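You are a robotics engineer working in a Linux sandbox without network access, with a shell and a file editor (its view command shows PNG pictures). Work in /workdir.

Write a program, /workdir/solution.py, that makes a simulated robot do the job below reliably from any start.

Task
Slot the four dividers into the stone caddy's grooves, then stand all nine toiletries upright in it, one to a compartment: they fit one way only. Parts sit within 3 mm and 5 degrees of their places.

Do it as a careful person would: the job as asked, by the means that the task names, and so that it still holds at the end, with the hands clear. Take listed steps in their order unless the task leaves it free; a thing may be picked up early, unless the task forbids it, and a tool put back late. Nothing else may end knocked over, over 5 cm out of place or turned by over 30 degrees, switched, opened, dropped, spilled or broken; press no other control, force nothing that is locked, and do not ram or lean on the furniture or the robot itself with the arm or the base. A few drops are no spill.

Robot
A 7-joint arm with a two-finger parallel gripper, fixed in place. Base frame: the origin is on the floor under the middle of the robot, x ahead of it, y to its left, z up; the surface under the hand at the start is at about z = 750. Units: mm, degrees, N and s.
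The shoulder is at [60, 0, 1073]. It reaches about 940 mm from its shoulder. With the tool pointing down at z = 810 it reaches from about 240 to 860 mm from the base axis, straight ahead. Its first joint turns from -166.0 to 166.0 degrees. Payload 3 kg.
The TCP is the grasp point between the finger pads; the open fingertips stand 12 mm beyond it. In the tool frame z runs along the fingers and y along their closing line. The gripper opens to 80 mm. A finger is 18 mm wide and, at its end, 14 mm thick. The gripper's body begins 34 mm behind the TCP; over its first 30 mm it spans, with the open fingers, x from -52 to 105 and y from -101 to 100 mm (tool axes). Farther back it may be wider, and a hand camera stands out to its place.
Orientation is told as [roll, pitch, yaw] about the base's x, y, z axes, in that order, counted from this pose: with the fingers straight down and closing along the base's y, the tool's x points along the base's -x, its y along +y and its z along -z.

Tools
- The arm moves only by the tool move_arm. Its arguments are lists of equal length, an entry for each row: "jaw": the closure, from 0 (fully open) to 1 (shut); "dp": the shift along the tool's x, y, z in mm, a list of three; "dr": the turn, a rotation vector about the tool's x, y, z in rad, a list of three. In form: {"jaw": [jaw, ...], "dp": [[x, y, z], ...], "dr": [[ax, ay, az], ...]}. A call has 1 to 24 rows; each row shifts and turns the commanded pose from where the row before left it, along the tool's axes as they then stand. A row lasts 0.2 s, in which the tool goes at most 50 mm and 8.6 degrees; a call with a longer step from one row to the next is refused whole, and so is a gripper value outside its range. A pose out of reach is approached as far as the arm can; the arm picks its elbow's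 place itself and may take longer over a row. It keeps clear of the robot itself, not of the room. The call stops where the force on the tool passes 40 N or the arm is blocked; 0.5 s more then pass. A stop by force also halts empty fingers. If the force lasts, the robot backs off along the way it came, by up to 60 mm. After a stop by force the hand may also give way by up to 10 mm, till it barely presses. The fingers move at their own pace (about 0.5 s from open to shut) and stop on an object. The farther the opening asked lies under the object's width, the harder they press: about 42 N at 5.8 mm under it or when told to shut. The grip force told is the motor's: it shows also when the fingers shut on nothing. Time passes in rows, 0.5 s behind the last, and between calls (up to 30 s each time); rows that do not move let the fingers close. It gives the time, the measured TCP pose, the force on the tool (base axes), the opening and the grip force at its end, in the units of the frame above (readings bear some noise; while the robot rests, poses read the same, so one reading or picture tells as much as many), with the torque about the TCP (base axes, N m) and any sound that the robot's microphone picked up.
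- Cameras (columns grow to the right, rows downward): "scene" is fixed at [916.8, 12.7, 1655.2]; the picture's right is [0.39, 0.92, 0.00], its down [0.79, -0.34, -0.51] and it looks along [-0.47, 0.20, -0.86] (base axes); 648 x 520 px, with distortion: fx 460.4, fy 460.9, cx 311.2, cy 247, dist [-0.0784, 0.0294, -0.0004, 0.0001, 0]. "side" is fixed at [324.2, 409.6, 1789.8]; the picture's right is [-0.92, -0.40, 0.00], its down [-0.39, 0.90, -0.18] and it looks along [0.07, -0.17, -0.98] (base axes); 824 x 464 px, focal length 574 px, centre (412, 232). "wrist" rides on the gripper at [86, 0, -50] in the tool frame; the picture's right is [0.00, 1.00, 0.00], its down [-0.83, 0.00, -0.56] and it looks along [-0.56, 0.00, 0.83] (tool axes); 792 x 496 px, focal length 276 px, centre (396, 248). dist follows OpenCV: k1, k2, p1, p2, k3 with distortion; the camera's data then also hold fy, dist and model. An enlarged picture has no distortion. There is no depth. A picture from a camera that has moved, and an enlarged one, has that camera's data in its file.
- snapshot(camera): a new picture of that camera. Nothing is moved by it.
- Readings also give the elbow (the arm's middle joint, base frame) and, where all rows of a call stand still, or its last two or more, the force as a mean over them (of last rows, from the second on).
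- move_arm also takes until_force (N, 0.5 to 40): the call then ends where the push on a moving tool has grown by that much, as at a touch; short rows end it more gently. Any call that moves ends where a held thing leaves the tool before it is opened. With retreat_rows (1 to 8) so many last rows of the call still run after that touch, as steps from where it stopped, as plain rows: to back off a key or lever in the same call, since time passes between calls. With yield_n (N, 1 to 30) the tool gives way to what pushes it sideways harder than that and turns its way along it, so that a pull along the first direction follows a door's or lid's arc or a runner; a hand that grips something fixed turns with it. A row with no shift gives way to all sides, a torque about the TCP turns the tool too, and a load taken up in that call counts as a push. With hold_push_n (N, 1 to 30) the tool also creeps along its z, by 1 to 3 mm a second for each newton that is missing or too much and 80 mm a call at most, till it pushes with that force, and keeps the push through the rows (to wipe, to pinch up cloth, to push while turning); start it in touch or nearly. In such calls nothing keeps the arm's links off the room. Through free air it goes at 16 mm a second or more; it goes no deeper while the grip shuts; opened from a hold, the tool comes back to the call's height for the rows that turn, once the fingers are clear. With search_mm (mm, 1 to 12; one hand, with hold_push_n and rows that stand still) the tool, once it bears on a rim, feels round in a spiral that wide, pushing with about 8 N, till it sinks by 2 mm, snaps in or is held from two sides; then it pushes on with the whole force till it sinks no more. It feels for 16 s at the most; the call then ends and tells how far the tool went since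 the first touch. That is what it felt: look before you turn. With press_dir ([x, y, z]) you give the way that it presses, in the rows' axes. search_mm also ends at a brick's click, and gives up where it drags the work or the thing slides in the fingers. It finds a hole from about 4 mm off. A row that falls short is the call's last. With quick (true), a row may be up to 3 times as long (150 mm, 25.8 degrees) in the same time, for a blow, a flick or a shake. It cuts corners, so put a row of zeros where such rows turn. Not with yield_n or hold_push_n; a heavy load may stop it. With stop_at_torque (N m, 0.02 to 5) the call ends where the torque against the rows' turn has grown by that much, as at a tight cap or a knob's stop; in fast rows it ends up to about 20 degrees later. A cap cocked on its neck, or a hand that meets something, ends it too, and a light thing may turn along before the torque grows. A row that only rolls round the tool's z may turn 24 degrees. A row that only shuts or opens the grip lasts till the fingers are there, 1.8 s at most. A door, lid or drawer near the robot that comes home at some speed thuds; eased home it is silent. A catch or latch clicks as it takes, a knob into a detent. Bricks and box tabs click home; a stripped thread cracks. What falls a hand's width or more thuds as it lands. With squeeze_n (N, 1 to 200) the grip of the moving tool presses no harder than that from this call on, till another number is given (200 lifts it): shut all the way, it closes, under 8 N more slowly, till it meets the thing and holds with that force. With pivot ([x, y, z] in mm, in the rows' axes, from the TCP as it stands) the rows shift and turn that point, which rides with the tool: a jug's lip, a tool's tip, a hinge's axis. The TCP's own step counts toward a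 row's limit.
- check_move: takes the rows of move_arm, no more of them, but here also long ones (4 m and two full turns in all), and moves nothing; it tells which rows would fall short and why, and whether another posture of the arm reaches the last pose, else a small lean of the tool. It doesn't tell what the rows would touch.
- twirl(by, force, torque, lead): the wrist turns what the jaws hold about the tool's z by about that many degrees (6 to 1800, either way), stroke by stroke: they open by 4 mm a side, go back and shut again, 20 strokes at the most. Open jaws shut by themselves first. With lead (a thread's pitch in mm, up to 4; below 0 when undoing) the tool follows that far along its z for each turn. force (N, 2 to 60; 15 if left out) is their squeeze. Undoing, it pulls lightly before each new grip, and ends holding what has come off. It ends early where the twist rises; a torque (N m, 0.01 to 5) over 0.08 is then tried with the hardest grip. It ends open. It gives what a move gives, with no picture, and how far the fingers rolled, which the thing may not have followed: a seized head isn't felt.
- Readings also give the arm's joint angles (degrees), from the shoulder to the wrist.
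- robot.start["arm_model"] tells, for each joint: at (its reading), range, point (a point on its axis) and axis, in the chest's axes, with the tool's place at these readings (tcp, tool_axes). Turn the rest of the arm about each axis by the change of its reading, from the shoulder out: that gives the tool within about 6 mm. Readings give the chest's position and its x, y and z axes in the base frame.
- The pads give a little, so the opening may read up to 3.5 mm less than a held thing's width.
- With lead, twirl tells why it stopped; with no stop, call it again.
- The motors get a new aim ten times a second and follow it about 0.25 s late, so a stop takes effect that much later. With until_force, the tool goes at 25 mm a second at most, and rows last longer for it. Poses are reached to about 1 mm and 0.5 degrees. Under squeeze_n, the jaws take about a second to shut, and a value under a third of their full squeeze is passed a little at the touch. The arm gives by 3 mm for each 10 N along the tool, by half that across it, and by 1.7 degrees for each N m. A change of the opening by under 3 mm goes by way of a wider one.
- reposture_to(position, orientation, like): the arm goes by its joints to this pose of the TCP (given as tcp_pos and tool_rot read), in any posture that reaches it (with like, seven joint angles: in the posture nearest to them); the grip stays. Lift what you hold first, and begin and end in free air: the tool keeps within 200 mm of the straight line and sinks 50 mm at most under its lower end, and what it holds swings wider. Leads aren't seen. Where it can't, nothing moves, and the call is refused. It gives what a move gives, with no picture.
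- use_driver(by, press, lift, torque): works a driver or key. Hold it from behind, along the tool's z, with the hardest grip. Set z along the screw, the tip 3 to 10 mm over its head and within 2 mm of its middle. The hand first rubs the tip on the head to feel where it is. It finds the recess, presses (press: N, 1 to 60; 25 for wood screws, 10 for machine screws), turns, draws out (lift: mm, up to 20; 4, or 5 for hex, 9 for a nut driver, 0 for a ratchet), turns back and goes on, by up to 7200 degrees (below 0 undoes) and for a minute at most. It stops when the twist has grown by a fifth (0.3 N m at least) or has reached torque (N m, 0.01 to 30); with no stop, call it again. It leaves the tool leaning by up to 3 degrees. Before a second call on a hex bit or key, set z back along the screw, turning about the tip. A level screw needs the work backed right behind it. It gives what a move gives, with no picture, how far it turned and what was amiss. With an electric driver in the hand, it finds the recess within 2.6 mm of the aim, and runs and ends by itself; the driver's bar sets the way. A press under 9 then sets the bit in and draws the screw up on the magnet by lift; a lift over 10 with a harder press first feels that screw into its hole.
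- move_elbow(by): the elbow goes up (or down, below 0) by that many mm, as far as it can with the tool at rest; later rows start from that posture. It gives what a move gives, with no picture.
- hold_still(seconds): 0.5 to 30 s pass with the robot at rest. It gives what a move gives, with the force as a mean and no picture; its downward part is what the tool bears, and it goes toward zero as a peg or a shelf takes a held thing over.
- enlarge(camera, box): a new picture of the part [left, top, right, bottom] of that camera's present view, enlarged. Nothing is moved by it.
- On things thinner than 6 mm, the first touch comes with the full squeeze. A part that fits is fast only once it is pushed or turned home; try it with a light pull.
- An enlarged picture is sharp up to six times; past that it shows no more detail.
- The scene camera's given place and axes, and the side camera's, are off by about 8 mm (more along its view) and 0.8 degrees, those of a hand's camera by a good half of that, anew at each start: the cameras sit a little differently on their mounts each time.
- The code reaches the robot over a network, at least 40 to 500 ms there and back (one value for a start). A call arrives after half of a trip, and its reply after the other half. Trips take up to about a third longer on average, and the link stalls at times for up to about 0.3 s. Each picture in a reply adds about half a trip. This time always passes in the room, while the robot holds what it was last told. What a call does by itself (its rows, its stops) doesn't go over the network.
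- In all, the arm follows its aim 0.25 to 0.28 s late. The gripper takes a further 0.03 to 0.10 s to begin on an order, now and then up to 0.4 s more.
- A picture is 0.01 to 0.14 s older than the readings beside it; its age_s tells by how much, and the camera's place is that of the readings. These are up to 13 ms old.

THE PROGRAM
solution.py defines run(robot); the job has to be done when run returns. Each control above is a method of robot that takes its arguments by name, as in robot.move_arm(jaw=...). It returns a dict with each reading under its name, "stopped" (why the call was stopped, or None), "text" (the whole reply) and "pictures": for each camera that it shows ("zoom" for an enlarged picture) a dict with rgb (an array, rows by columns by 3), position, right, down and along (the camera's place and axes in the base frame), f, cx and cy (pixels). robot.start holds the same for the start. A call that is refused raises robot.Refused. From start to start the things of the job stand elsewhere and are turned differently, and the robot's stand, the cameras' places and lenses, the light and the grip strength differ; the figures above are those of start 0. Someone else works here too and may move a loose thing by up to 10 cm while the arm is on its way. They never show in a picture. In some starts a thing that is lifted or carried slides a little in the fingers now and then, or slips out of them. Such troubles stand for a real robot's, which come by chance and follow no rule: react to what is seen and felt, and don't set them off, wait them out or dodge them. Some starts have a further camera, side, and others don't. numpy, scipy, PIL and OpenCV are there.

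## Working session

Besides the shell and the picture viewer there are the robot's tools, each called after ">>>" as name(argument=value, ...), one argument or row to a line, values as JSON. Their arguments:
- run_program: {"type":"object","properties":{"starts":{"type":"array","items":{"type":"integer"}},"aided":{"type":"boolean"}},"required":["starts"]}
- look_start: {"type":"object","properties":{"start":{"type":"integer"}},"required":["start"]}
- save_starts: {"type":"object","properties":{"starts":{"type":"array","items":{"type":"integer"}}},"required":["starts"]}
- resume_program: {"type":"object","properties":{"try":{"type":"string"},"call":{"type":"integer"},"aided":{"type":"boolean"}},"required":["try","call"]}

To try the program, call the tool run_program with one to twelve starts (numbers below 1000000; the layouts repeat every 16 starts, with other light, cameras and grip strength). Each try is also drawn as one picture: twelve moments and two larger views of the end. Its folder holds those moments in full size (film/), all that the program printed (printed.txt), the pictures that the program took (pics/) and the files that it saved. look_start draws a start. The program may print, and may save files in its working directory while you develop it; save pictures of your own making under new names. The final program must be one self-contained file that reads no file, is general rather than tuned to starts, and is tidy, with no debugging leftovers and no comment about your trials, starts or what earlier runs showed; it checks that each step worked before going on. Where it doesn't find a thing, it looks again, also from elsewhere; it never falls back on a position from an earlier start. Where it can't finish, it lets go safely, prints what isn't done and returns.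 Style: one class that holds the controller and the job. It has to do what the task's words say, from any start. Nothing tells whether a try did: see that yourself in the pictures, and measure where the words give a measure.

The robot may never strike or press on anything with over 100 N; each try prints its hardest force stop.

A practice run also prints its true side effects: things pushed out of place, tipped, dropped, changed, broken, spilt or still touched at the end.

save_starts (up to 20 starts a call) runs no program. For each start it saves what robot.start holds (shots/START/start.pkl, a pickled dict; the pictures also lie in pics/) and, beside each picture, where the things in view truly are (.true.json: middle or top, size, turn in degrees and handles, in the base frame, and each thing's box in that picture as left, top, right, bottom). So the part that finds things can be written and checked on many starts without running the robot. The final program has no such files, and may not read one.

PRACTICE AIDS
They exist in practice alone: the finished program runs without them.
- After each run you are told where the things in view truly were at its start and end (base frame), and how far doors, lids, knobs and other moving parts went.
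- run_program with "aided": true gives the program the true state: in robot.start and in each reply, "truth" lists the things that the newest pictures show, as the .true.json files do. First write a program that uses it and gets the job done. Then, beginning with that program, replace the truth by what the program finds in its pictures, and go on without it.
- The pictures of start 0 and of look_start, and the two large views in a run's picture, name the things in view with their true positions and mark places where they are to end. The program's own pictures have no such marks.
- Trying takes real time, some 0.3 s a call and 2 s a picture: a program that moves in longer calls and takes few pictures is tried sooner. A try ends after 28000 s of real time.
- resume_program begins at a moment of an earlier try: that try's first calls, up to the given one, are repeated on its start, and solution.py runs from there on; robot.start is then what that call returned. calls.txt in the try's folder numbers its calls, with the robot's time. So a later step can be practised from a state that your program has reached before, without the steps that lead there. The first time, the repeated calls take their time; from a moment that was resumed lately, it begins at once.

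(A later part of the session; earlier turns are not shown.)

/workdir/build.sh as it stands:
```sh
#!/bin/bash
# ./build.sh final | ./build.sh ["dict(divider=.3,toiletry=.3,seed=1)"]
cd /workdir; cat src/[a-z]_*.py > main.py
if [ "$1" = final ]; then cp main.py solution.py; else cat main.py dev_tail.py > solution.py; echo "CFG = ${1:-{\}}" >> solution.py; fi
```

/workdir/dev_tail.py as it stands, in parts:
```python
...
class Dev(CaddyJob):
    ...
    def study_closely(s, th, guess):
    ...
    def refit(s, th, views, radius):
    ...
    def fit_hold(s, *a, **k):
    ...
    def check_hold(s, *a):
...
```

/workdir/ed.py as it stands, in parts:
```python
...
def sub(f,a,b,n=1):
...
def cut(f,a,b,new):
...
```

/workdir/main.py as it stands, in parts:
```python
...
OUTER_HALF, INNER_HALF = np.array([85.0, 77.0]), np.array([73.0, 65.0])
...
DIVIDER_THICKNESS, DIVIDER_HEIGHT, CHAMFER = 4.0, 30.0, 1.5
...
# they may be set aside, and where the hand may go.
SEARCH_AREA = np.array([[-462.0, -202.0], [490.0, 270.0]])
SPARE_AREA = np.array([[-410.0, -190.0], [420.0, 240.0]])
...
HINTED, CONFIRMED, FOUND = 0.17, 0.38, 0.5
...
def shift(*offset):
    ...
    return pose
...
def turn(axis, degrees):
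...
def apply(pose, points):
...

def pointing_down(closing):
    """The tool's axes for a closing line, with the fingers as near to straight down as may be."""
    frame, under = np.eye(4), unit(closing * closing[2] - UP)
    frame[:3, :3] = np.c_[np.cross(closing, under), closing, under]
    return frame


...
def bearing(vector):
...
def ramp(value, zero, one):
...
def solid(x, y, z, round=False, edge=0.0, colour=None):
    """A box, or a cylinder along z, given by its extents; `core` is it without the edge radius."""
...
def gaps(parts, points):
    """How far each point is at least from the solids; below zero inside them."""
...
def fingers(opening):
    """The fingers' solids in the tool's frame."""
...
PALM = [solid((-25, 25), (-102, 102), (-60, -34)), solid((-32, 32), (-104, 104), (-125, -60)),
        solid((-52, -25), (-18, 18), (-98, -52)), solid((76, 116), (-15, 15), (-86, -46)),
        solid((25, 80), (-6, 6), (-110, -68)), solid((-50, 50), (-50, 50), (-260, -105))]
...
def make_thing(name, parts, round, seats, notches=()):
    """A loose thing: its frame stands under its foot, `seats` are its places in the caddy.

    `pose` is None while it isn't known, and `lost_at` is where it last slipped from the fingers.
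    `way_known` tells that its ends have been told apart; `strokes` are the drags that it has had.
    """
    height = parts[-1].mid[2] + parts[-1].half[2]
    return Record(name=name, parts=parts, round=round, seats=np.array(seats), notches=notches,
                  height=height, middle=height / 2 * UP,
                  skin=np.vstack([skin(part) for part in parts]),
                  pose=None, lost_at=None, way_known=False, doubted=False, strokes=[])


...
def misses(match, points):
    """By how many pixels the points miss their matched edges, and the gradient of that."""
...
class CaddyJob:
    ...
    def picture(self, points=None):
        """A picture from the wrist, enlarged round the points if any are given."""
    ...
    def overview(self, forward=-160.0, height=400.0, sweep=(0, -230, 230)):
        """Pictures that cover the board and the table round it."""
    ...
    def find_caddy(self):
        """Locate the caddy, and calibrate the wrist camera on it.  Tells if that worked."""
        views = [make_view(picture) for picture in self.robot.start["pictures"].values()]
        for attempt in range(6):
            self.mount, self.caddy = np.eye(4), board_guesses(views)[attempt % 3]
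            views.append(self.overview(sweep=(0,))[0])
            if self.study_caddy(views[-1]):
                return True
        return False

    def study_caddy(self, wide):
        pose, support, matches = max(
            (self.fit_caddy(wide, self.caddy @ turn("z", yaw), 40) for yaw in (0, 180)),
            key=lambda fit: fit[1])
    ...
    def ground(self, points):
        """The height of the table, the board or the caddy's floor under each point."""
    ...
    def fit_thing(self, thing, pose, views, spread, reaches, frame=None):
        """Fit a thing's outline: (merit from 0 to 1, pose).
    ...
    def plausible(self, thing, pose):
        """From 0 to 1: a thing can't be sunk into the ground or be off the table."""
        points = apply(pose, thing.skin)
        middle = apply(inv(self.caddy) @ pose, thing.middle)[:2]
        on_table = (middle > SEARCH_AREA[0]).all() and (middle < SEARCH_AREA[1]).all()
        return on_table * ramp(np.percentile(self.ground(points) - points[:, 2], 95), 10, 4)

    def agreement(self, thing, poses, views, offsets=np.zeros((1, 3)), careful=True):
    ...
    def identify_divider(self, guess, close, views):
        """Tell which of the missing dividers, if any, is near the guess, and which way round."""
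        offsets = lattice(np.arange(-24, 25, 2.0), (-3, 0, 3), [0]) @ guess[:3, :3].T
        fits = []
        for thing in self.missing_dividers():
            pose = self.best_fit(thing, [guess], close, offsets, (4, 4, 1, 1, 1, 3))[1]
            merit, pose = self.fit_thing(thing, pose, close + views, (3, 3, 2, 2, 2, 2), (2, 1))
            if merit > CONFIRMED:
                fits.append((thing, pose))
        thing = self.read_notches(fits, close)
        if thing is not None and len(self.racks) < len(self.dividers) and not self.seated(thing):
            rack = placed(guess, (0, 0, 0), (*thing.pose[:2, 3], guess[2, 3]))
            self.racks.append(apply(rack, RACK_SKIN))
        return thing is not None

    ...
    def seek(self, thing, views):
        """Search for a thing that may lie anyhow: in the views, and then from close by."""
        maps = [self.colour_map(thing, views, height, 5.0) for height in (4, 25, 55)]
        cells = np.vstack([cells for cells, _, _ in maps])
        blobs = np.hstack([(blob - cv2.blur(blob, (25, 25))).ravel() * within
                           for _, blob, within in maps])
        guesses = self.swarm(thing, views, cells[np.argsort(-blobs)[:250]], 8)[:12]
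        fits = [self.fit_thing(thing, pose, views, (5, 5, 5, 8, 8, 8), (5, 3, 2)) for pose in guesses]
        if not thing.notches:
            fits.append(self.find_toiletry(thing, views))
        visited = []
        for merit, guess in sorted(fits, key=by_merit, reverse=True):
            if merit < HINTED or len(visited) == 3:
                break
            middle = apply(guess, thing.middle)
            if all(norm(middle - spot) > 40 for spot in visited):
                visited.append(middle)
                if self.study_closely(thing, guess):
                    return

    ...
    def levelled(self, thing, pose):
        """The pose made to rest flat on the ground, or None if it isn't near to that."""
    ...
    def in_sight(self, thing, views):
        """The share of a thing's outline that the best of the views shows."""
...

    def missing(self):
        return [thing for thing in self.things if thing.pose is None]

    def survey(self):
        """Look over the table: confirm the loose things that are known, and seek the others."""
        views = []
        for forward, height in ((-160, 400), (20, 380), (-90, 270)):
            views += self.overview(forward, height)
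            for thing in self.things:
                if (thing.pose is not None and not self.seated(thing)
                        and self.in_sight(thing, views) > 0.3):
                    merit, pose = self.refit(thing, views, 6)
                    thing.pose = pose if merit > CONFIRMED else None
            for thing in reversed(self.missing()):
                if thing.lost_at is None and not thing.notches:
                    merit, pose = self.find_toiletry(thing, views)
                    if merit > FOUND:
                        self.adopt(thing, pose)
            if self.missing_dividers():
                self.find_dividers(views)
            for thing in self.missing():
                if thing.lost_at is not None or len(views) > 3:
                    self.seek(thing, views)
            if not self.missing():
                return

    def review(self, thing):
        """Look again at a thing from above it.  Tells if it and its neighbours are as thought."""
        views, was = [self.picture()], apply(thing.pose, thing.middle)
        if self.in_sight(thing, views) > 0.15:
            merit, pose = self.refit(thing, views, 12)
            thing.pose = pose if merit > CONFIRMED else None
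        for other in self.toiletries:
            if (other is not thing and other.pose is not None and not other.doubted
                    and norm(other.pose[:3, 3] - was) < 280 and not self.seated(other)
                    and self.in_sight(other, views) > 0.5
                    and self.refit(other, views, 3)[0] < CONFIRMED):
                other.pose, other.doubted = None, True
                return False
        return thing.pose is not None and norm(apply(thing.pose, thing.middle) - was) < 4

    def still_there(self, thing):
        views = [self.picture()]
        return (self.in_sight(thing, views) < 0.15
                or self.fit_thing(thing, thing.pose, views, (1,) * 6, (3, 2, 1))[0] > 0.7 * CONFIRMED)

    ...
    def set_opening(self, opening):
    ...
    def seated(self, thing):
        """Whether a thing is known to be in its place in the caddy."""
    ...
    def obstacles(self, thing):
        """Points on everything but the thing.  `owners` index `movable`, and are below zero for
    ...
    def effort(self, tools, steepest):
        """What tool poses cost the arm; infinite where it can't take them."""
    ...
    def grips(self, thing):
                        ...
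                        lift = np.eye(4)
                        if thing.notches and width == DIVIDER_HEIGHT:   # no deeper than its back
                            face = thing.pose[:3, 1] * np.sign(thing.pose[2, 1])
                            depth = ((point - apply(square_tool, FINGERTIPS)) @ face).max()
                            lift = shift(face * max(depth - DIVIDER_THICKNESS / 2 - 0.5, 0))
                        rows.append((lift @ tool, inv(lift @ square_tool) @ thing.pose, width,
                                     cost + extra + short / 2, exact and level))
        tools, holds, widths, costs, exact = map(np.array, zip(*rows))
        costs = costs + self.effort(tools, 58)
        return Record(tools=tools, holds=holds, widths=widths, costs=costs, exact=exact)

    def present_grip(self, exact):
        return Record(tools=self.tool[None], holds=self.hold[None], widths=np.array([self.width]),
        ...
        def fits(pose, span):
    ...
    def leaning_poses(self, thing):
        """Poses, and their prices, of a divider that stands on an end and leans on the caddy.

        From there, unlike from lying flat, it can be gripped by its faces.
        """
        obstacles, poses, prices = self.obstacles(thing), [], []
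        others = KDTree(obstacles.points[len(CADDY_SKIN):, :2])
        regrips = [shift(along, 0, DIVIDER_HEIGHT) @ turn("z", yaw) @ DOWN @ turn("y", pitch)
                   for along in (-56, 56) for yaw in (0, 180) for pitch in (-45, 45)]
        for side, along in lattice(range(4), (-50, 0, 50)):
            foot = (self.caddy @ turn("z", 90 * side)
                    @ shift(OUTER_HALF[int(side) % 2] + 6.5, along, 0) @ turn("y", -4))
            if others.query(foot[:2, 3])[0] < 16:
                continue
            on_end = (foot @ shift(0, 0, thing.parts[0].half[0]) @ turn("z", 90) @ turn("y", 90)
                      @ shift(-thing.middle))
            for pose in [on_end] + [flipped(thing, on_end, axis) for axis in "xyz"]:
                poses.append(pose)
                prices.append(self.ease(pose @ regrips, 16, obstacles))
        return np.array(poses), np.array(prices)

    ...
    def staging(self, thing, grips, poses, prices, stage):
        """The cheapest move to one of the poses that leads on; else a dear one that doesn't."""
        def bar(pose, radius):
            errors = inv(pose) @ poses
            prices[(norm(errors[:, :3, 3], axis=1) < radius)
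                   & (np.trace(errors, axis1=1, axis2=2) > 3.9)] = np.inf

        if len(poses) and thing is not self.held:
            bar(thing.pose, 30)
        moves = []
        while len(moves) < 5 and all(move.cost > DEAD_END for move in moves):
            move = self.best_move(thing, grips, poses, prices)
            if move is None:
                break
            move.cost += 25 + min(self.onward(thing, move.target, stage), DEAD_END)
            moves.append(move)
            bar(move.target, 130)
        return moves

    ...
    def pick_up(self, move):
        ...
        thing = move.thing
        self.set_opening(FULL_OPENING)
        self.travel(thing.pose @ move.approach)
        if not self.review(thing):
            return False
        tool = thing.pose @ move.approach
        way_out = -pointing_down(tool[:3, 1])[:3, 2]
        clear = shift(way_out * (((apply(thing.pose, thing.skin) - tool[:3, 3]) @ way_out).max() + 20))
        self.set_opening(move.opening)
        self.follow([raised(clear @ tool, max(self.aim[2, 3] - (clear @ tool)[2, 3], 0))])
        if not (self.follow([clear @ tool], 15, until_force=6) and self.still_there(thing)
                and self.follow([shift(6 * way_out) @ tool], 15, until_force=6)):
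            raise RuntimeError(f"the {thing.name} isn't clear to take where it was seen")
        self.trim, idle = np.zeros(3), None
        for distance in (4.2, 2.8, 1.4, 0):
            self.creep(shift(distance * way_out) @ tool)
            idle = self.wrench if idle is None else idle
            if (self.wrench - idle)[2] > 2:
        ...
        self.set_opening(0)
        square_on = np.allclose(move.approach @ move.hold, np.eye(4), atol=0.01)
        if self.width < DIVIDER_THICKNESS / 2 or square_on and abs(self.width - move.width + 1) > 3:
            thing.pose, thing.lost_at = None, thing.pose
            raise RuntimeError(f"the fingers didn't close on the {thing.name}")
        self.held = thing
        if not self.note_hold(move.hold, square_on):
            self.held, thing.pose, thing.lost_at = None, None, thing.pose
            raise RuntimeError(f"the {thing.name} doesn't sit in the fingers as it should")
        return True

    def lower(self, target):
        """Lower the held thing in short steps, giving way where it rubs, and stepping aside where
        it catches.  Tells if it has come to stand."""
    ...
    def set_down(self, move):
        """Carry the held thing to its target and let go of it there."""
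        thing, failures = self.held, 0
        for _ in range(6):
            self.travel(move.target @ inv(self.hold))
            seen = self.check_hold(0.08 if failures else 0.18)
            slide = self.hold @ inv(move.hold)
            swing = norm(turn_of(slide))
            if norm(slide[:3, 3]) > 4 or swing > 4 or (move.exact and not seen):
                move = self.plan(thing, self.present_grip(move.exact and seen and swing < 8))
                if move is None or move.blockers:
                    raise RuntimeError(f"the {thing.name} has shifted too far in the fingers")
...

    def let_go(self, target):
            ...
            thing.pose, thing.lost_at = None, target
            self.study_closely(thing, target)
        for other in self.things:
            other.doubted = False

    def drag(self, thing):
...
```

```bash
cd /workdir && sed -n 280,325p src/c_see.py; cat dev_tail.py; cat f.sh; cat ed.py; ls runs
```

```text
    def wooden_strips(self, thing, views):
        """Poses of upright dividers under strips of wood of about their length."""
        step = 2.0
        cells, wood, within = self.colour_map(thing, views, DIVIDER_HEIGHT - 1, step)
        local = lattice(np.arange(-56, 57) * step, np.arange(-56, 57) * step, [0])
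        merit, way = np.zeros((2, *wood.shape), np.float32)
        for yaw in np.arange(0, 180, 2.0):
            along, across = np.abs(apply(turn("z", -yaw), local)[:, :2].T)
            inside = (along < 68) & (across < 2)
            beside = (along < 68) & (np.abs(across - 12) < 2)
            beyond = (np.abs(along - 98) < 12) & (across < 2)
            kernel = inside / inside.sum() - beside / beside.sum() - beyond / beyond.sum()
            response = cv2.filter2D(wood, -1, kernel.reshape(113, 113).astype(np.float32))
            way[response > merit] = yaw
            merit = np.maximum(merit, response)
        merit, way = merit.ravel() * within, way.ravel() + bearing(self.caddy[:3, 0])
        for _ in range(7):
            best = merit.argmax()
            if merit[best] < 0.2:
                return
            strip = shift(cells[best]) @ turn("z", way[best])
            yield raised(strip, 1 - DIVIDER_HEIGHT)
            merit[(np.abs(apply(inv(strip), cells)[:, :2]) < (90, 14)).all(1)] = 0

    def missing_dividers(self):
        """One divider of each kind of which any is sought in the racks."""
        return list({thing.name: thing for thing in self.dividers
                     if thing.pose is None and thing.lost_at is None}.values())

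    def find_dividers(self, views):
        """Look closely at each strip of wood, from either side, till no divider is missing."""
        for guess in self.wooden_strips(self.missing_dividers()[0], views):
            middle = apply(guess, (0, 0, DIVIDER_HEIGHT / 2))
            corners = apply(guess, lattice((-105, 105), (-15, 15), (0, DIVIDER_HEIGHT)))
            side = guess[:3, 1] * np.sign(guess[:3, 1] @ (middle - self.shoulder))
            heading = bearing(side) - bearing(middle - self.shoulder)
            for eye in middle + 215 * UP + 105 * np.array([side, -side]):
                close = [self.look_from(eye, middle, heading, corners)]
                if self.identify_divider(guess, close, views):
                    break
            if not self.missing_dividers():
                return

    def identify_divider(self, guess, close, views):
        """Tell which of the missing dividers, if any, is near the guess, and which way round."""


# ================= development only =================
import sys, pickle, time, os, traceback
np.set_printoptions(precision=1, suppress=True, linewidth=200)
def pack(o):
    o = dict(o)
    if 'pictures' in o:
        o['pictures'] = {k: dict(p, rgb=cv2.imencode('.png', np.asarray(p['rgb']))[1]) for k, p in o['pictures'].items()}
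    return o
def unpack(o):
    o = dict(o)
    if 'pictures' in o:
        o['pictures'] = {k: dict(p, rgb=cv2.imdecode(p['rgb'], 1)) for k, p in o['pictures'].items()}
    return o
class Proxy:
    def __init__(s, robot, replay=None, upto=0):
        s.robot = robot; s.n = 0; s.pics = 0; s.truth = None; s.old = []; s.t = 0; s.upto = upto
        if replay:
            with open(replay, 'rb') as f:
                while True:
                    try: s.old.append(pickle.load(f))
                    except Exception: break
        s.start = unpack(s.old[0][2]) if replay else robot.start
        s.Refused = robot.Refused if robot else ValueError
        s.f = open('rec.pkl', 'wb') if robot else None
        s.save('start', {}, s.start)
    def save(s, name, k, o):
        if s.f: pickle.dump((name, k, pack(o)), s.f); s.f.flush()
    def __getattr__(s, name):
        def call(**k):
            s.n += 1
            if s.n <= s.upto:
                if s.n >= len(s.old) or s.old[s.n][0] != name: raise SystemExit('replay diverged at %d %s' % (s.n, name))
                o = unpack(s.old[s.n][2])
            else: o = getattr(s.robot, name)(**k)
            s.save(name, k, o); s.t = o.get('time', s.t)
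            if s.robot and s.t > CFG.get('limit', 2400): raise SystemExit('dev time limit')
            if o.get('pictures'): s.pics += 1; s.truth = o.get('truth', s.truth)
            if o.get('stopped'): print('   #%d STOP' % s.n, str(o['stopped']).replace('the force on the tool changed by as much as was asked','touch').split('; the comm')[0][:150], 'F', o.get('force'), 'w', o.get('width'))
            if 'sound' in o and o['sound']: print('   #%d SOUND' % s.n, o['sound'])
            return o
        return call
class Slipper:
    """development: lets the held thing go in the middle of a carrying move"""
    def __init__(s, p): s.p = p; s.at = None
    def __getattr__(s, name): return getattr(s.p, name)
    def move_arm(s, **k):
        n = len(k['jaw'])
        if s.at is None or len(k) > 3 or k['jaw'][0] < 1: return s.p.move_arm(**k)
        if s.at >= n: s.at -= n; return s.p.move_arm(**k)
        i, s.at = s.at, None; z = [[0, 0, 0]]; j = max(0, 1 - (s.job.width + 8) / 80); m = min(i + 2, 24)
        s.p.move_arm(jaw=([1.0] * i + [j] * 2)[:m], dp=(k['dp'] + z)[:m], dr=(k['dr'] + z)[:m])
        o = dict(s.p.move_arm(jaw=[1.0] * 2, dp=z * 2, dr=z * 2)); print('   INJECTED SLIP at row', i, 'w', o['width'])
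        o['stopped'] = 'injected'; return o
class Dev(CaddyJob):
    cfg = {}
    def loc(s, th, pose=None):
        pose = th.pose if pose is None else pose
        if pose is None: return 'None'
        m = apply(pose, th.middle); l = inv(s.caddy) @ pose
        txt = '%s tilt %.1f yaw %.1f' % (apply(l, th.middle * (abs(l[2, 2] - 1) > .01)), angle_between(pose[:3, 2], UP), bearing(l[:3, 0]))
        T = s.robot.truth; T = T['things'] if isinstance(T, dict) else T
        c = [t for t in T or [] if t['name'] == th.name]
        if c:
            t = min(c, key=lambda t: norm(m - t['centre'])); txt += ' ERR %s ttilt %s' % (m - t['centre'], t['tilt'])
        return txt
    def say(s, *a): print('#%d p%d t%.0f' % (s.robot.n, s.robot.pics, s.robot.t), *a, flush=True)
    def calibrate(s, S):
        r = super().calibrate(S); s.say('calib', len(S), '%.2f' % r, s.mount[:3, 3], s.caddy[:3, 3], '%.2f' % bearing(s.caddy[:3, 0])); return r
    def fit_caddy(s, *a):
        r = super().fit_caddy(*a); print('     caddy support %.2f' % r[1]); return r
    def survey(s):
        if s.cfg.get('collect'): return s.collect()
        was = s.missing(); s.quiet = []; super().survey(); s.say('survey', ' '.join(s.quiet)); s.quiet = None
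        for th in s.things:
            if th.pose is None or any(th is w for w in was): print('     ', th.name, s.loc(th), th.way_known)
    quiet = None
    def dump(s, kind, th, *a):
        if s.robot.f:
            V = lambda v: Record(**dict(vars(v), maps={}, rgb=cv2.imencode('.png', np.round(v.rgb * 64).astype(np.uint16))[1]))
            a = [[V(v) for v in x] if isinstance(x, list) else x for x in a]
            pickle.dump(({k: v for k, v in vars(s).items() if k not in ('robot', 'reply', 'gripped', 'rng')}, th, a, s.robot.truth), open('%s_%d.pkl' % (kind, s.robot.n), 'wb'))
    def find_toiletry(s, th, views, *a):
        m = super().find_toiletry(th, views, *a)
        if s.quiet is not None: s.quiet.append('F:%s=%.2f' % (th.name[:4], m[0]))
        return m
    def seek(s, th, views):
        s.dump('seek', th, views); t = time.process_time(); super().seek(th, views); s.say('  seek', th.name, s.loc(th), 'cpu %.0f' % (time.process_time() - t))
    def look_round(s, *a):
        v = super().look_round(*a); s.dump('close', s.studied[0], v, s.studied[1]); return v
    def study_closely(s, th, guess):
        s.studied = th, guess; r = super().study_closely(th, guess); s.say('  closely', th.name, r, 'guess', s.loc(th, guess), '->', s.loc(th), th.way_known); return r
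    def refit(s, th, views, radius):
        m, p = super().refit(th, views, radius)
        if s.quiet is not None: s.quiet.append('%s=%.2f' % (th.name[:4], m))
        elif radius > 3 or m < 0.45 or s.seated(th): s.say('  refit', th.name, '%.2f' % m, s.loc(th, p))
        return m, p
    def next_move(s, th, *a):
        if not a: s.dump('plan', th) if th.pose[2, 2] < .95 else None
        t = time.process_time(); m = super().next_move(th, *a); s.cpu = time.process_time() - t; return m
    def pick_up(s, m):
        a, b = m.thing.pose @ m.approach, m.target @ inv(m.hold)
        s.say('MOVE', m.thing.name, 'to', apply(inv(s.caddy), m.target[:3, 3]), 'up %.1f cost %.1f tilt %.0f/%.0f w %.0f/%.0f' % (m.target[2, 2], m.cost, angle_between(a[:3, 2], -UP), angle_between(b[:3, 2], -UP), m.width, m.opening), 'tcp', inv(m.hold)[:3, 3], 'cpu %.0f' % s.cpu)
        return super().pick_up(m)
    def note_hold(s, planned, resting):
        r = super().note_hold(planned, resting); d = s.hold @ inv(planned); e = s.sighting.seen @ inv(s.hold)
        s.say('  grip %.2f' % s.sighting.merit, 'd', d[:3, 3], turn_of(d), 'w', s.width, 'F', s.wrench[:3], s.loc(s.held).split('yaw')[-1]); return r
    def fit_hold(s, *a, **k):
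        r = super().fit_hold(*a, **k); s.fits = s.fits + [r[0]]; return r
    fits = []
    def still_there(s, th):
        r = super().still_there(th)
        if not r: s.say('  NOT THERE', s.loc(th))
        return r
    def check_hold(s, *a):
        s.fits = []; h = s.hold; r = super().check_hold(*a); d = s.hold @ inv(h); f = s.fits
        s.say('  hold', r, ' '.join('%.2f' % x for x in (f[:3] + f[3:][-1:])), *(() if np.allclose(d, np.eye(4)) else ('SLID', d[:3, 3], turn_of(d))), s.loc(s.held).split('yaw')[-1]); return r
    def creep(s, tool):
        super().creep(tool); s.steps.append((s.wrench, (tool - s.tool)[:3, 3], s.tool[2, 3]))
    steps = []
    def lower(s, t):
        s.steps = []; r = super().lower(t)
        if len(s.steps) > 3:
            W = np.array([x[0] for x in s.steps]); W -= np.median(W[:3], 0); z = np.array([x[2] for x in s.steps]); z = z - (t @ inv(s.hold))[2, 3]
            hops = [(round(z[i], 1), W[i, :3].round(1).tolist(), W[i, 3:].round(2).tolist()) for i in range(len(z) - 1) if z[i + 1] > z[i] + 0.6]
            s.say('  lower', r, 'steps', len(z), 'off', (inv(t) @ s.held.pose)[:3, 3], 'F', W[-1, :3], 'maxlat %.1f maxT %.2f' % (norm(W[:, :2], axis=1).max(), norm(W[:, 3:5], axis=1).max()), 'HOPS' if hops else '', str(hops).replace('np.float64', '') if hops else '')
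        else: s.say('  lower', r)
        return r
    def set_down(s, move):
        th = s.held; key = 'divider' if th.notches else 'toiletry'
        if s.cfg.get(key) and move.exact and move.target[2, 2] > .9 and s.injected.get(id(th), 0) < 1 and s.rng.random() < s.cfg[key]:
            s.injected[id(th)] = 1; s.inject = True
        super().set_down(move)
    inject = False; injected = {}
    def follow(s, poses, step=40.0, **g):
        if s.inject and s.held is not None and len(poses) and norm((poses[-1] - s.aim)[:2, 3]) > 20:
            s.inject = False; P = [s.aim] + list(poses)
            n = sum(int(np.ceil(max(norm((b - a)[:3, 3]) / step, norm(turn_of(inv(a) @ b)) / 8.3) - 1e-3)) for a, b in zip(P, P[1:]))
            s.robot.at = int(n * s.rng.random() ** s.cfg.get('late', 1))
        return super().follow(poses, step, **g)
    def put_away(s, th):
        if s.cfg.get('only') and not th.notches: raise SystemExit('dividers done')
        return super().put_away(th)
    def recover(s):
        if not isinstance(sys.exc_info()[1], RuntimeError): traceback.print_exc(file=sys.stdout)
        super().recover()
    def best_drag(s, th):
        t = time.process_time(); d = super().best_drag(th)
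        s.say('DRAG', th.name, s.loc(th), d and (apply(inv(s.caddy), d.tool[:3, 3]), d.stroke @ s.caddy[:3, :3], round(d.cost)), 'cpu %.0f' % (time.process_time() - t)); return d
    def run(s):
        if not s.cfg.get('collect'): return super().run()
        if not s.find_caddy(): print('Not found'); return
        s.survey()
    def collect(s):
        for forward, height in ((-160, 400), (20, 380), (-90, 270)): s.overview(forward, height)
        for u, v in ((-100, -164), (-100, -122), (100, -122), (100, -164)):
            guess = s.caddy @ shift(u, v, 0); middle = apply(guess, (0, 0, 15)); side = guess[:3, 1]
            s.look_from(middle + 215 * UP + 105 * side, middle, bearing(side) - bearing(middle - s.shoulder), apply(guess, lattice((-105, 105), (-15, 15), (0, 30))))
    def study_label(s, th):
        super().study_label(th); s.say('label', th.name, th.way_known, s.loc(th))
def dev_job(p, cfg):
    r = Slipper(p); j = Dev(r); r.job = j; j.cfg = cfg; j.rng = np.random.default_rng([int(abs(sum(p.start['tcp_pos'])) * 10), cfg.get('seed', 0)]); print('cfg', cfg); return j
def run(robot):
    out = sys.stdout; sys.stdout = open('out.txt', 'w', buffering=1); t0 = time.time()
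    resume = open('/workdir/resume.txt').read().split() if os.path.exists('/workdir/resume.txt') else None
    p = Proxy(robot, *((resume[0], int(resume[1])) if resume else ()))
    try: dev_job(p, CFG).run()
    except BaseException: traceback.print_exc(file=sys.stdout)
    print('calls', p.n, 'pics', p.pics, 'sim', p.t, 'real %.0f cpu %.0f' % (time.time() - t0, time.process_time()))
    sys.stdout.close(); sys.stdout = out
    L = open('out.txt').read().splitlines()
    print('\n'.join(l[:110] for l in L if l.startswith(('Setback', 'Done', 'Not ', 'There', 'calls', 'Trace', 'SystemExit', '   INJ')))[-500:])
f () 
{ 
    grep -v -E "caddy support|^      [a-z]|  refit|calib|^cfg" runs/$1/out.txt | cut -c1-${2:-200}
}
A,B,C,D,E=['src/%s.py'%n for n in ('a_geom','b_vision','c_see','d_plan','e_job')]
def sub(f,a,b,n=1):
    s=open(f).read(); assert s.count(a)==n,(f,a,s.count(a)); open(f,'w').write(s.replace(a,b))
def cut(f,a,b,new):
    "replace from a up to (not including) b"
    s=open(f).read(); assert s.count(a)==1,(f,a,s.count(a)); i=s.index(a); k=s.index(b,i+1) if b else len(s); open(f,'w').write(s[:i]+new+s[k:])
002_start1
003_start1
004_start1
005_start0
005_start6
005_start9
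006_start0
007_start0
008_start1
008_start10
008_start2
008_start5
008_start7
009_start2
010_start10
011_start0
012_start10
012_start7
013_start1
013_start19
013_start2
013_start20
013_start24
013_start5
014_start32
014_start33
014_start34
014_start35
014_start36
014_start37
014_start38
014_start39
014_start40
014_start41
014_start42
014_start43
015_start32
015_start33
015_start34
015_start35
015_start39
015_start40
015_start42
015_start43
016_start32
016_start33
016_start34
016_start43
016_start44
016_start45
016_start46
016_start47
```

```bash
cd /workdir && cp -r src src_v4 && cat > /tmp/e1.py <<'EOF'
import sys; sys.path.insert(0,'/workdir')
from ed import *
sub(A,"SEARCH_AREA = np.array([[-462.0, -202.0], [490.0, 270.0]])","SEARCH_AREA = np.array([[-462.0, -196.0], [490.0, 270.0]])")
sub(A,"solid((-52, -25), (-18, 18), (-98, -52))","solid((-52, -25), (-18, 18), (-98, -42))")
sub(A,'''    `pose` is None while it isn't known, and `lost_at` is where it last slipped from the fingers.
    `way_known` tells that its ends have been told apart; `strokes` are the drags that it has had.
''','''    `pose` is None while it isn't known, `lost_at` is where it last slipped from the fingers, and
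    `doubted_at` is where a look failed to confirm it.  `way_known` tells that its ends have been
    told apart.  `misses` are tool poses that failed to grip it, `strokes` the drags it has had.
''')
sub(A,"pose=None, lost_at=None, way_known=False, doubted=False, strokes=[])","pose=None, lost_at=None, doubted_at=None, way_known=False, misses=[], strokes=[])")
sub(C,'''        """From 0 to 1: a thing can't be sunk into the ground or be off the table."""
        points = apply(pose, thing.skin)
        middle = apply(inv(self.caddy) @ pose, thing.middle)[:2]
        on_table = (middle > SEARCH_AREA[0]).all() and (middle < SEARCH_AREA[1]).all()
        return on_table * ramp(np.percentile(self.ground(points) - points[:, 2], 95), 10, 4)
''','''        """From 0 to 1: a thing can't be sunk into the ground, float, or be off the table."""
        if thing is self.held:
            return 1.0
        points = apply(pose, thing.skin)
        heights = points[:, 2] - self.ground(points)
        middle = apply(inv(self.caddy) @ pose, thing.middle)[:2]
        on_table = (middle > SEARCH_AREA[0]).all() and (middle < SEARCH_AREA[1]).all()
        gap = heights.min()
        if gap > 6:
            below = apply(inv(pose), self.obstacles(thing).points)
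            gap = min(gap, gaps(thing.parts, below).min())
        return on_table * ramp(np.percentile(heights, 5), -10, -4) * ramp(gap, 14, 6)
''')
sub(C,'''        merit, way = merit.ravel() * within, way.ravel() + bearing(self.caddy[:3, 0])
''','''        on_board = self.ground(cells) > self.caddy[2, 3] - 1
        merit, way = merit.ravel() * (within & on_board), way.ravel() + bearing(self.caddy[:3, 0])
''')
sub(C,'''            if merit > CONFIRMED:
                fits.append((thing, pose))
''','''            if merit > CONFIRMED and self.levelled(thing, pose) is not None:
                fits.append((thing, pose))
''')
sub(C,'''        """Search for a thing that may lie anyhow: in the views, and then from close by."""
''','''        """Search for a thing that may lie anyhow: in the views, and then from close by."""
        if thing.doubted_at is not None and self.study_closely(thing, thing.doubted_at):
            return
''')
sub(C,'''                    merit, pose = self.refit(thing, views, 6)
                    thing.pose = pose if merit > CONFIRMED else None
''','''                    self.confirm(thing, views, 6)
''')
sub(C,'''                if thing.lost_at is not None or len(views) > 3:
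''','''                if thing.lost_at is not None or thing.doubted_at is not None or len(views) > 3:
''')
cut(C,'''    def review(self, thing):''','''    def fit_hold(''','''    def review(self, thing):
        """Look again at a thing from above it.  Tells if it and its neighbours are as thought."""
        views, was = [self.picture()], apply(thing.pose, thing.middle)
        if self.in_sight(thing, views) > 0.15:
            self.confirm(thing, views, 12)
        for other in self.toiletries:
            if (other is not thing and other.pose is not None and not self.seated(other)
                    and norm(other.pose[:3, 3] - was) < 280 and self.in_sight(other, views) > 0.5
                    and self.refit(other, views, 3)[0] < CONFIRMED and self.doubt(other)):
                return False
        return thing.pose is not None and norm(apply(thing.pose, thing.middle) - was) < 4

    def still_there(self, thing):
        """A last look at a thing, with the fingers just over it."""
        views = [self.picture()]
        merit = self.fit_thing(thing, thing.pose, views, (1,) * 6, (3, 2, 1))[0]
        return self.in_sight(thing, views) < 0.15 or merit > 0.7 * CONFIRMED or not self.doubt(thing)

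''')
sub(C,'''    def missing(self):
''','''    def doubt(self, thing):
        """Forget a thing's pose, unless a search has already borne it out.  Tells if it did."""
        if thing.doubted_at is not None:
            if norm(apply(thing.doubted_at, thing.middle) - apply(thing.pose, thing.middle)) < 6:
                return False
        thing.pose, thing.doubted_at = None, thing.pose
        return True

    def confirm(self, thing, views, radius):
        merit, pose = self.refit(thing, views, radius)
        if merit > CONFIRMED:
            thing.pose = pose
        else:
            self.doubt(thing)

    def missing(self):
''')
sub(E,'''            self.study_closely(thing, target)
        for other in self.things:
            other.doubted = False
''','''            self.study_closely(thing, target)
''')
sub(E,'''        self.set_opening(move.opening)
''','''        thing.misses.append(tool)
        self.set_opening(move.opening)
''')
sub(E,'''            raise RuntimeError(f"the {thing.name} doesn't sit in the fingers as it should")
''','''            raise RuntimeError(f"the {thing.name} doesn't sit in the fingers as it should")
        thing.misses.clear()
        for other in self.things:
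            other.doubted_at = None
''')
sub(D,'''        costs = costs + self.effort(tools, 58)
''','''        costs = costs + self.effort(tools, 58)
        for miss in thing.misses:
            costs += 20 * alike(miss, tools, 10)
''')
sub(D,'''        def bar(pose, radius):
            errors = inv(pose) @ poses
            prices[(norm(errors[:, :3, 3], axis=1) < radius)
                   & (np.trace(errors, axis1=1, axis2=2) > 3.9)] = np.inf

        if len(poses) and thing is not self.held:
            bar(thing.pose, 30)
''','''        if len(poses) and thing is not self.held:
            prices[alike(thing.pose, poses, 30)] = np.inf
''')
sub(D,"            bar(move.target, 130)\n","            prices[alike(move.target, poses, 130)] = np.inf\n")
sub(A,'''def pointing_down(closing):''','''def alike(pose, others, radius):
    """Which of the other poses are within a radius of the pose, and turned about the same way."""
    errors = inv(pose) @ others
    return (norm(errors[:, :3, 3], axis=1) < radius) & (np.trace(errors, axis1=1, axis2=2) > 3.9)


def pointing_down(closing):''')
sub(D,'''@ shift(OUTER_HALF[int(side) % 2] + 6.5, along, 0) @ turn("y", -4))''','''@ shift(OUTER_HALF[int(side) % 2] + 7.5, along, 0) @ turn("y", -6))''')
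sub(E,'''            seen = self.check_hold(0.08 if failures else 0.18)
''','''            edgewise = thing.notches and self.width > DIVIDER_HEIGHT / 2
            seen = self.check_hold(0.07 if failures or edgewise else 0.18)
''')
EOF
python3 /tmp/e1.py && grep -n "doubted" src/*.py dev_tail.py t_*.py | grep -v doubted_at; grep -n "def misses" src/*.py; cat t_plan.py; cat t_drop.py
```

```text
src/b_vision.py:171:def misses(match, points):
import pickle,time,sys,json,glob,numpy as np
from main import *
np.set_printoptions(precision=1,suppress=True,linewidth=170)
class R: pass
def world(s,flip=0):
    st=pickle.load(open(f'shots/{s}/start.pkl','rb')); r=R(); r.start=st; j=CaddyJob(r)
    T={}
    for f in glob.glob(f'shots/{s}/pics/*.true.json'):
        for t in json.load(open(f))['things']: T[t['name']]=t
    d=json.load(open(f'shots/{s}/pics/000_side.true.json'))['things'][0]; j.caddy=shift(d['centre'])@turn('z',d['yaw'])@shift(100,164,-15)
    for d,(u,v) in zip(j.dividers,((-100,-164),(100,-122),(100,-164),(-100,-122))):
        d.pose=j.caddy@shift(u,v,0)@turn('z',180*(u>0)); d.way_known=True; j.racks.append(apply(d.pose,RACK_SKIN))
    for th in j.toiletries:
        t=T[th.name]; R_=turn('z',t['yaw'])
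        if t['tilt']>45:
            thick=t['foot_top_z'][1]-t['foot_top_z'][0]
            roll=0 if th.round or abs(thick-t['size'][1])<abs(thick-t['size'][0]) else 90
            R_=turn('z',t['yaw']+180*flip)@turn('x',90)@turn('z',roll)
        th.pose=placed(R_,(0,0,th.height/2),np.array(t['centre'])); th.way_known=True
        lv=j.levelled(th,th.pose)
        if lv is not None: th.pose=lv
    return j,any(T[th.name]['tilt']>45 for th in j.toiletries)
def fake_travel(j,goal):
    path=j.way_across(goal); levels=j.safe_levels(path)
    path=np.array([raised(p,max(level-p[2,3],0)) for p,level in zip(path,levels)]); A_=j.posture(path); span,able=A_.span,A_.able
    j.tool=j.aim=goal; j.reply=dict(j.reply); j.reply['joint angles']=[0]*6+[j.posture(goal).roll]
    return '' if able.all() else '!%d/%d(sp%.0f)'%((~able).sum(),len(able),span.max())
if __name__=='__main__':
  for s in map(int,sys.argv[1:]) if sys.argv[1:] else range(16):
    for flip in (0,1):
        j,lying=world(s,flip)
        if flip and not lying: continue
        t0=time.time(); out=[]; n=0; worst=0
        for th,done in [(t,j.seated) for t in j.dividers]+[(t,j.seated) for t in j.toiletries*2]:
            for k in range(8):
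                if done(th): break
                t=time.time(); m=j.next_move(th); worst=max(worst,time.time()-t)
                if m is None: out.append('NOWAY '+th.name); break
                a,b=m.thing.pose@m.approach,m.target@inv(m.hold)
                j.width=80; w=fake_travel(j,a); j.held,j.hold,j.width=m.thing,m.hold,m.width; w+=fake_travel(j,b); j.held=None
                m.thing.pose=m.target; n+=1
                ta,tb=[angle_between(x[:3,2],-UP) for x in (a,b)]
                if w or not j.seated(m.thing) or m.cost>9 or max(ta,tb)>15:
                    out.append('%s%s c%.0f t%.0f/%.0f s%.0f/%.0f%s'%(m.thing.name[:5],'' if j.seated(m.thing) else '->%s%s'%(apply(inv(j.caddy),m.target[:3,3])[:2].round().astype(int),'' if m.target[2,2]>.9 else 'L'),m.cost,ta,tb,j.posture(a).span,j.posture(b).span,w))
        print(s,flip,'moves',n,'%.0fs worst %.1f'%(time.time()-t0,worst),'; '.join(out),flush=True)
import sys
from t_plan import *
from scipy.optimize import minimize
def field(j,th):
    H=np.full((700,500),-9.0,np.float32); o=np.array([350,250])
    g=lattice(np.arange(700)-350,np.arange(500)-250,[0]); H[:]=(j.ground(apply(j.caddy,g))-j.caddy[2,3]).reshape(700,500)
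    S=[(np.eye(4),w) for w in CADDY_WALLS]+[(inv(j.caddy)@t.pose,p) for t in j.things if t is not th and t.pose is not None for p in t.parts]
    for u,v in ((-100,-164),(100,-122),(100,-164),(-100,-122)):
        S+=[(shift(u,v,0),solid((s*43,s*58),(-11,11),(0,12))) for s in (-1,1)]
    for P,p in S:
        c=apply(P,p.mid+(p.core-p.mid)*p.half/(p.half-p.edge)); m=np.zeros(H.shape,np.uint8)
        cv2.fillConvexPoly(m,cv2.convexHull(np.round(c[:,1::-1]+o[::-1]).astype(np.int32)),1); H[m>0]=np.maximum(H[m>0],c[:,2].max())
    return H,o
def dense(p):
    q=lattice(*[np.linspace(-1,1,int(h/1.5)+2) for h in p.half]); q=q[np.abs(q).max(1)==1]
    if p.round: q[:,:2]=unit(q[:,:2])*np.abs(q[:,:2]).max(1,keepdims=True)
    return p.mid+q*p.half
def settle(j,th,R0,xy,slide=4):
    H,o=field(j,th); pts=np.vstack([dense(p) for p in th.parts])-th.parts[0].mid
    def pose(a):
        R=spin((a[0]*10,a[1]*10,0))@R0; q=apply(R,pts); c=xy+a[2:]*3; i=np.clip(np.round(q[:,:2]+c+o).astype(int),0,(699,499))
        return shift(*c,(H[i[:,0],i[:,1]]-q[:,2]).max())@R
    a=np.zeros(4)
    for _ in range(2): a=minimize(lambda a:pose(a)[2,3]+norm(a[2:])*3/slide,a,method='Nelder-Mead',options=dict(initial_simplex=a+np.vstack([np.zeros(4),np.eye(4)*.6]),maxfev=300)).x
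    return j.caddy@pose(a)@shift(-th.parts[0].mid)
def desc(j,th):
    l=inv(j.caddy)@th.pose; return '%s t%.0f/%.0f y%.0f'%(apply(l,th.middle).round().astype(int),angle_between(l[:3,2],UP),angle_between(l[:3,0],UP),bearing(l[:3,0]))
def case(seed,kind):
    r=np.random.default_rng(seed); j,_=world(seed%16); n=r.integers(4) if kind=='d' else 4+r.integers(9)
    for k,t in enumerate(j.things[:n]): t.pose=j.free_seats(t)[0]
    th=j.things[n]; a=apply(inv(j.caddy),th.pose[:3,3]); b=apply(inv(j.caddy),j.free_seats(th)[0][:3,3]); f=min(1,r.random()*1.3)
    if kind=='t': f=max(f,0)**.5
    xy=(a+(b-a)*f)[:2]+r.normal(0,12,2); xy[1]=max(xy[1],-185)
    if kind=='d': R0=turn('z',r.normal(0,12)+(90*f if n>1 else 0)*r.choice([-1,1]))@turn('x',r.choice([0,90,-90,60,-60]))
    else: R0=turn('z',r.random()*360)@turn('x',r.choice([20,60,90,90]))@turn('z',r.choice([0,90]))
    th.pose=settle(j,th,R0,xy); lv=j.levelled(th,th.pose); th.pose=th.pose if lv is None else lv
    return j,th
def chain(j,th):
    out=[]
    for k in range(16):
        if j.seated(th): return True,out
        m=j.next_move(th)
        if m is None:
            d=j.best_drag(th) if len(th.strokes)<8 else None
            if d is None: return False,out+['NOWAY '+desc(j,th)]
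            th.strokes.append(d.stroke); l=inv(j.caddy)@shift(d.stroke)@th.pose; R=l.copy(); R[:3,3]=0
            th.pose=settle(j,th,R,apply(l,th.parts[0].mid)[:2],2); lv=j.levelled(th,th.pose); th.pose=th.pose if lv is None else lv; out.append('DRAG'); continue
        m.thing.pose=m.target; z=m.target[2,2]
        out.append(('' if m.thing is th else m.thing.name[:4]+':')+('seat' if j.seated(m.thing) else 'up' if z>.9 else 'down' if z<-.9 else 'end' if th.notches and abs(m.target[2,0])>.9 else 'lay'))
    return False,out
if __name__=='__main__':
    kind=sys.argv[1]; bad=0; S=eval(sys.argv[2])
    for seed in S:
        j,th=case(seed,kind); d=desc(j,th); t=time.time(); ok,out=chain(j,th); bad+=not ok
        if not ok or len(out)>4 or 'DRAG' in out or len(sys.argv)>3: print(seed,'OK ' if ok else 'BAD',th.name[:5],d,' '.join(out),'%.0fs'%(time.time()-t),flush=True)
    print('bad',bad,'of',len(S))
```

```bash
cd /workdir && cat > /tmp/e2.py <<'EOF'
import sys; sys.path.insert(0,'/workdir')
from ed import *
sub(C,'''        if thing is self.held:
            return 1.0
''','')
sub(C,"        gap = heights.min()\n","        gap = 0 if thing is self.held else heights.min()\n")
sub(A,'''told apart.  `misses` are tool poses that failed to grip it, `strokes` the drags it has had.''','''told apart.  `fumbles` are tool poses that failed to grip it, `strokes` the drags it has had.''')
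sub(A,"way_known=False, misses=[], strokes=[])","way_known=False, fumbles=[],\n                  strokes=[])")
sub(E,"thing.misses.","thing.fumbles.",2)
sub(D,'''        for miss in thing.misses:
            costs += 20 * alike(miss, tools, 10)''','''        for fumble in thing.fumbles:
            costs += 20 * alike(fumble, tools, 10)''')
sub(C,'''            views.append(self.overview(sweep=(0,))[0])
            if self.study_caddy(views[-1]):
                return True
        return False
''','''            try:
                views.append(self.overview(sweep=(0,))[0])
                if self.study_caddy(views[-1]):
                    return True
            except Exception as setback:
                print(f"Setback: {setback}.")
        return False
''')
EOF
python3 /tmp/e2.py && ./build.sh && export OMP_NUM_THREADS=1 && (timeout 560 python3 t_plan.py 0 1 2 3 4 5 6 7 > /tmp/p1.txt 2>&1 & timeout 560 python3 t_plan.py 8 9 10 11 12 13 14 15 > /tmp/p2.txt 2>&1; wait; cat /tmp/p1.txt /tmp/p2.txt | cut -c1-420)
```

```text
0 0 moves 14 4s worst 1.1 cotto->[ 320 -150] c30 t0/0 s529/546
1 0 moves 17 8s worst 1.5 talc ->[-380 -115] c31 t0/0 s600/427; long  c10 t10/10 s479/542; nail ->[-230   60] c31 t0/0 s539/576; short c13 t20/20 s442/606; rose ->[255 -54]L c95 t20/20 s699/571; rose ->[ 260 -115] c49 t38/52 s564/676
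1 1 moves 17 8s worst 1.2 talc ->[-380 -115] c31 t0/0 s600/427; long  c10 t10/10 s479/542; nail ->[-230   60] c31 t0/0 s539/576; short c13 t20/20 s442/606; rose ->[191 -44]L c95 t20/20 s697/614; rose ->[ 260 -120] c47 t45/45 s673/660
2 0 moves 15 5s worst 1.0 long  c3 t0/0 s469/661!1/26(sp465); long  c20 t30/30 s565/674; soap ->[-355  -90] c30 t0/0 s669/529; talc ->[-375 -160] c33 t0/0 s618/462; soap  c4 t20/20 s588/687; cotto c16 t30/30 s710/658; rose  c4 t20/20 s689/543
3 0 moves 13 3s worst 0.7 
4 0 moves 13 4s worst 0.9 
5 0 moves 16 8s worst 2.8 talc ->[-255  -90] c29 t0/0 s575/426; short c21 t30/30 s481/665; cold  c13 t30/30 s693/593; lip b->[ 222 -129]L c92 t0/0 s364/607; lip b->[ 250 -135] c48 t53/37 s697/547!1/18(sp689); lip b c0 t0/0 s612/554!1/26(sp622); nail  c6 t20/20 s699/628; rose  c9 t20/20 s707/503
5 1 moves 16 7s worst 1.5 talc ->[-255  -90] c29 t0/0 s575/426; short c21 t30/30 s481/665; cold  c13 t30/30 s693/593; lip b->[ 222 -129]L c93 t10/10 s378/622; lip b->[ 250 -135] c48 t53/37 s697/547!1/18(sp689); lip b c0 t0/0 s612/554!1/26(sp622); nail  c6 t20/20 s699/628; rose  c9 t20/20 s707/503
6 0 moves 15 6s worst 2.2 scent->[255 -50]L c85 t0/0 s326/590; scent->[ 260 -120] c44 t38/52 s553/530
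6 1 moves 15 5s worst 1.6 scent->[-315  115]L c97 t0/0 s318/588; scent->[-205   65] c53 t50/40 s624/630
7 0 moves 15 6s worst 1.3 long  c14 t10/10 s533/591; cold  c15 t20/20 s708/570; lip b c4 t20/20 s514/498; cotto->[275 -55]L c93 t20/20 s698/669; cotto->[215 -10] c48 t45/45 s677/691
7 1 moves 14 5s worst 1.3 long  c14 t10/10 s533/591; cold  c15 t20/20 s708/570; lip b c4 t20/20 s514/498; cotto->[250 -45] c48 t45/45 s690/551!1/22(sp699); cotto c0 t0/0 s650/613!2/7(sp655)
8 0 moves 15 5s worst 0.9 rose ->[220 -46]L c97 t20/20 s704/675; rose ->[-325  -65] c47 t45/45 s619/683
8 1 moves 19 13s worst 5.6 nail ->[-315  -50] c28 t0/0 s595/520; rose ->[220   4]L c105 t30/30 s707/645; rose ->[ 260 -120] c49 t45/45 s649/670; talc ->[-215   50] c34 t0/0 s577/607
9 0 moves 18 16s worst 3.1 talc ->[-380 -125] c29 t0/0 s562/435; talc ->[-220  125] c33 t0/0 s435/642; lip b->[-391  -48]L c191 t10/10 s523/557; lip b->[-401  -78]L c88 t10/10 s562/537; lip b->[-400  -30] c51 t45/45 s651/656; lip b c3 t20/20 s553/529
9 1 moves 17 10s worst 3.5 talc ->[-380 -125] c29 t0/0 s562/435; talc ->[-225   65] c31 t0/0 s435/582; lip b->[ 287 -130]L c87 t10/10 s517/584; lip b->[ 265 -130] c46 t50/40 s529/558
10 0 moves 16 4s worst 1.1 talc ->[-370    5] c35 t0/0 s620/685; soap  c13 t20/20 s672/684; cotto c12 t30/30 s707/632; nail ->[-245 -150] c62 t45/45 s718/520!2/16(sp724); rose ->[-245 -110] c51 t38/38 s712/585!2/11(sp723)
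11 0 moves 16 6s worst 1.8 long  c16 t30/30 s432/618; soap ->[-255  -70] c29 t0/0 s462/448; hair ->[-365 -102]L c77 t0/0 s496/478; hair ->[-365 -100] c43 t45/45 s629/456
11 1 moves 15 4s worst 0.7 long  c16 t30/30 s432/618; soap ->[-255  -70] c29 t0/0 s462/448; hair ->[-390  -50] c44 t45/45 s516/502
12 0 moves 15 5s worst 0.7 soap ->[-270  -45] c29 t0/0 s444/466; short c11 t10/10 s424/525; cotto->[-385 -100] c38 t20/20 s702/435
13 0 moves 15 4s worst 1.0 talc ->[-315 -100] c33 t0/0 s543/533; short c9 t10/10 s509/675; rose ->[-205  125] c48 t30/30 s698/661; cold  c23 t30/30 s717/665
14 0 moves 15 5s worst 1.4 hair ->[-240  -50] c27 t0/0 s533/516; nail ->[ 270 -120] c57 t45/45 s714/661
15 0 moves 15 5s worst 0.7 soap ->[-385 -135] c32 t10/10 s611/519; cotto c12 t20/20 s708/662; hair ->[-380 -105] c45 t45/45 s664/541
15 1 moves 16 7s worst 1.6 soap ->[-385 -135] c32 t10/10 s611/519; cotto c12 t20/20 s708/662; hair ->[-402 -125]L c79 t0/0 s681/539; hair ->[-390 -120] c44 t45/45 s623/529
```

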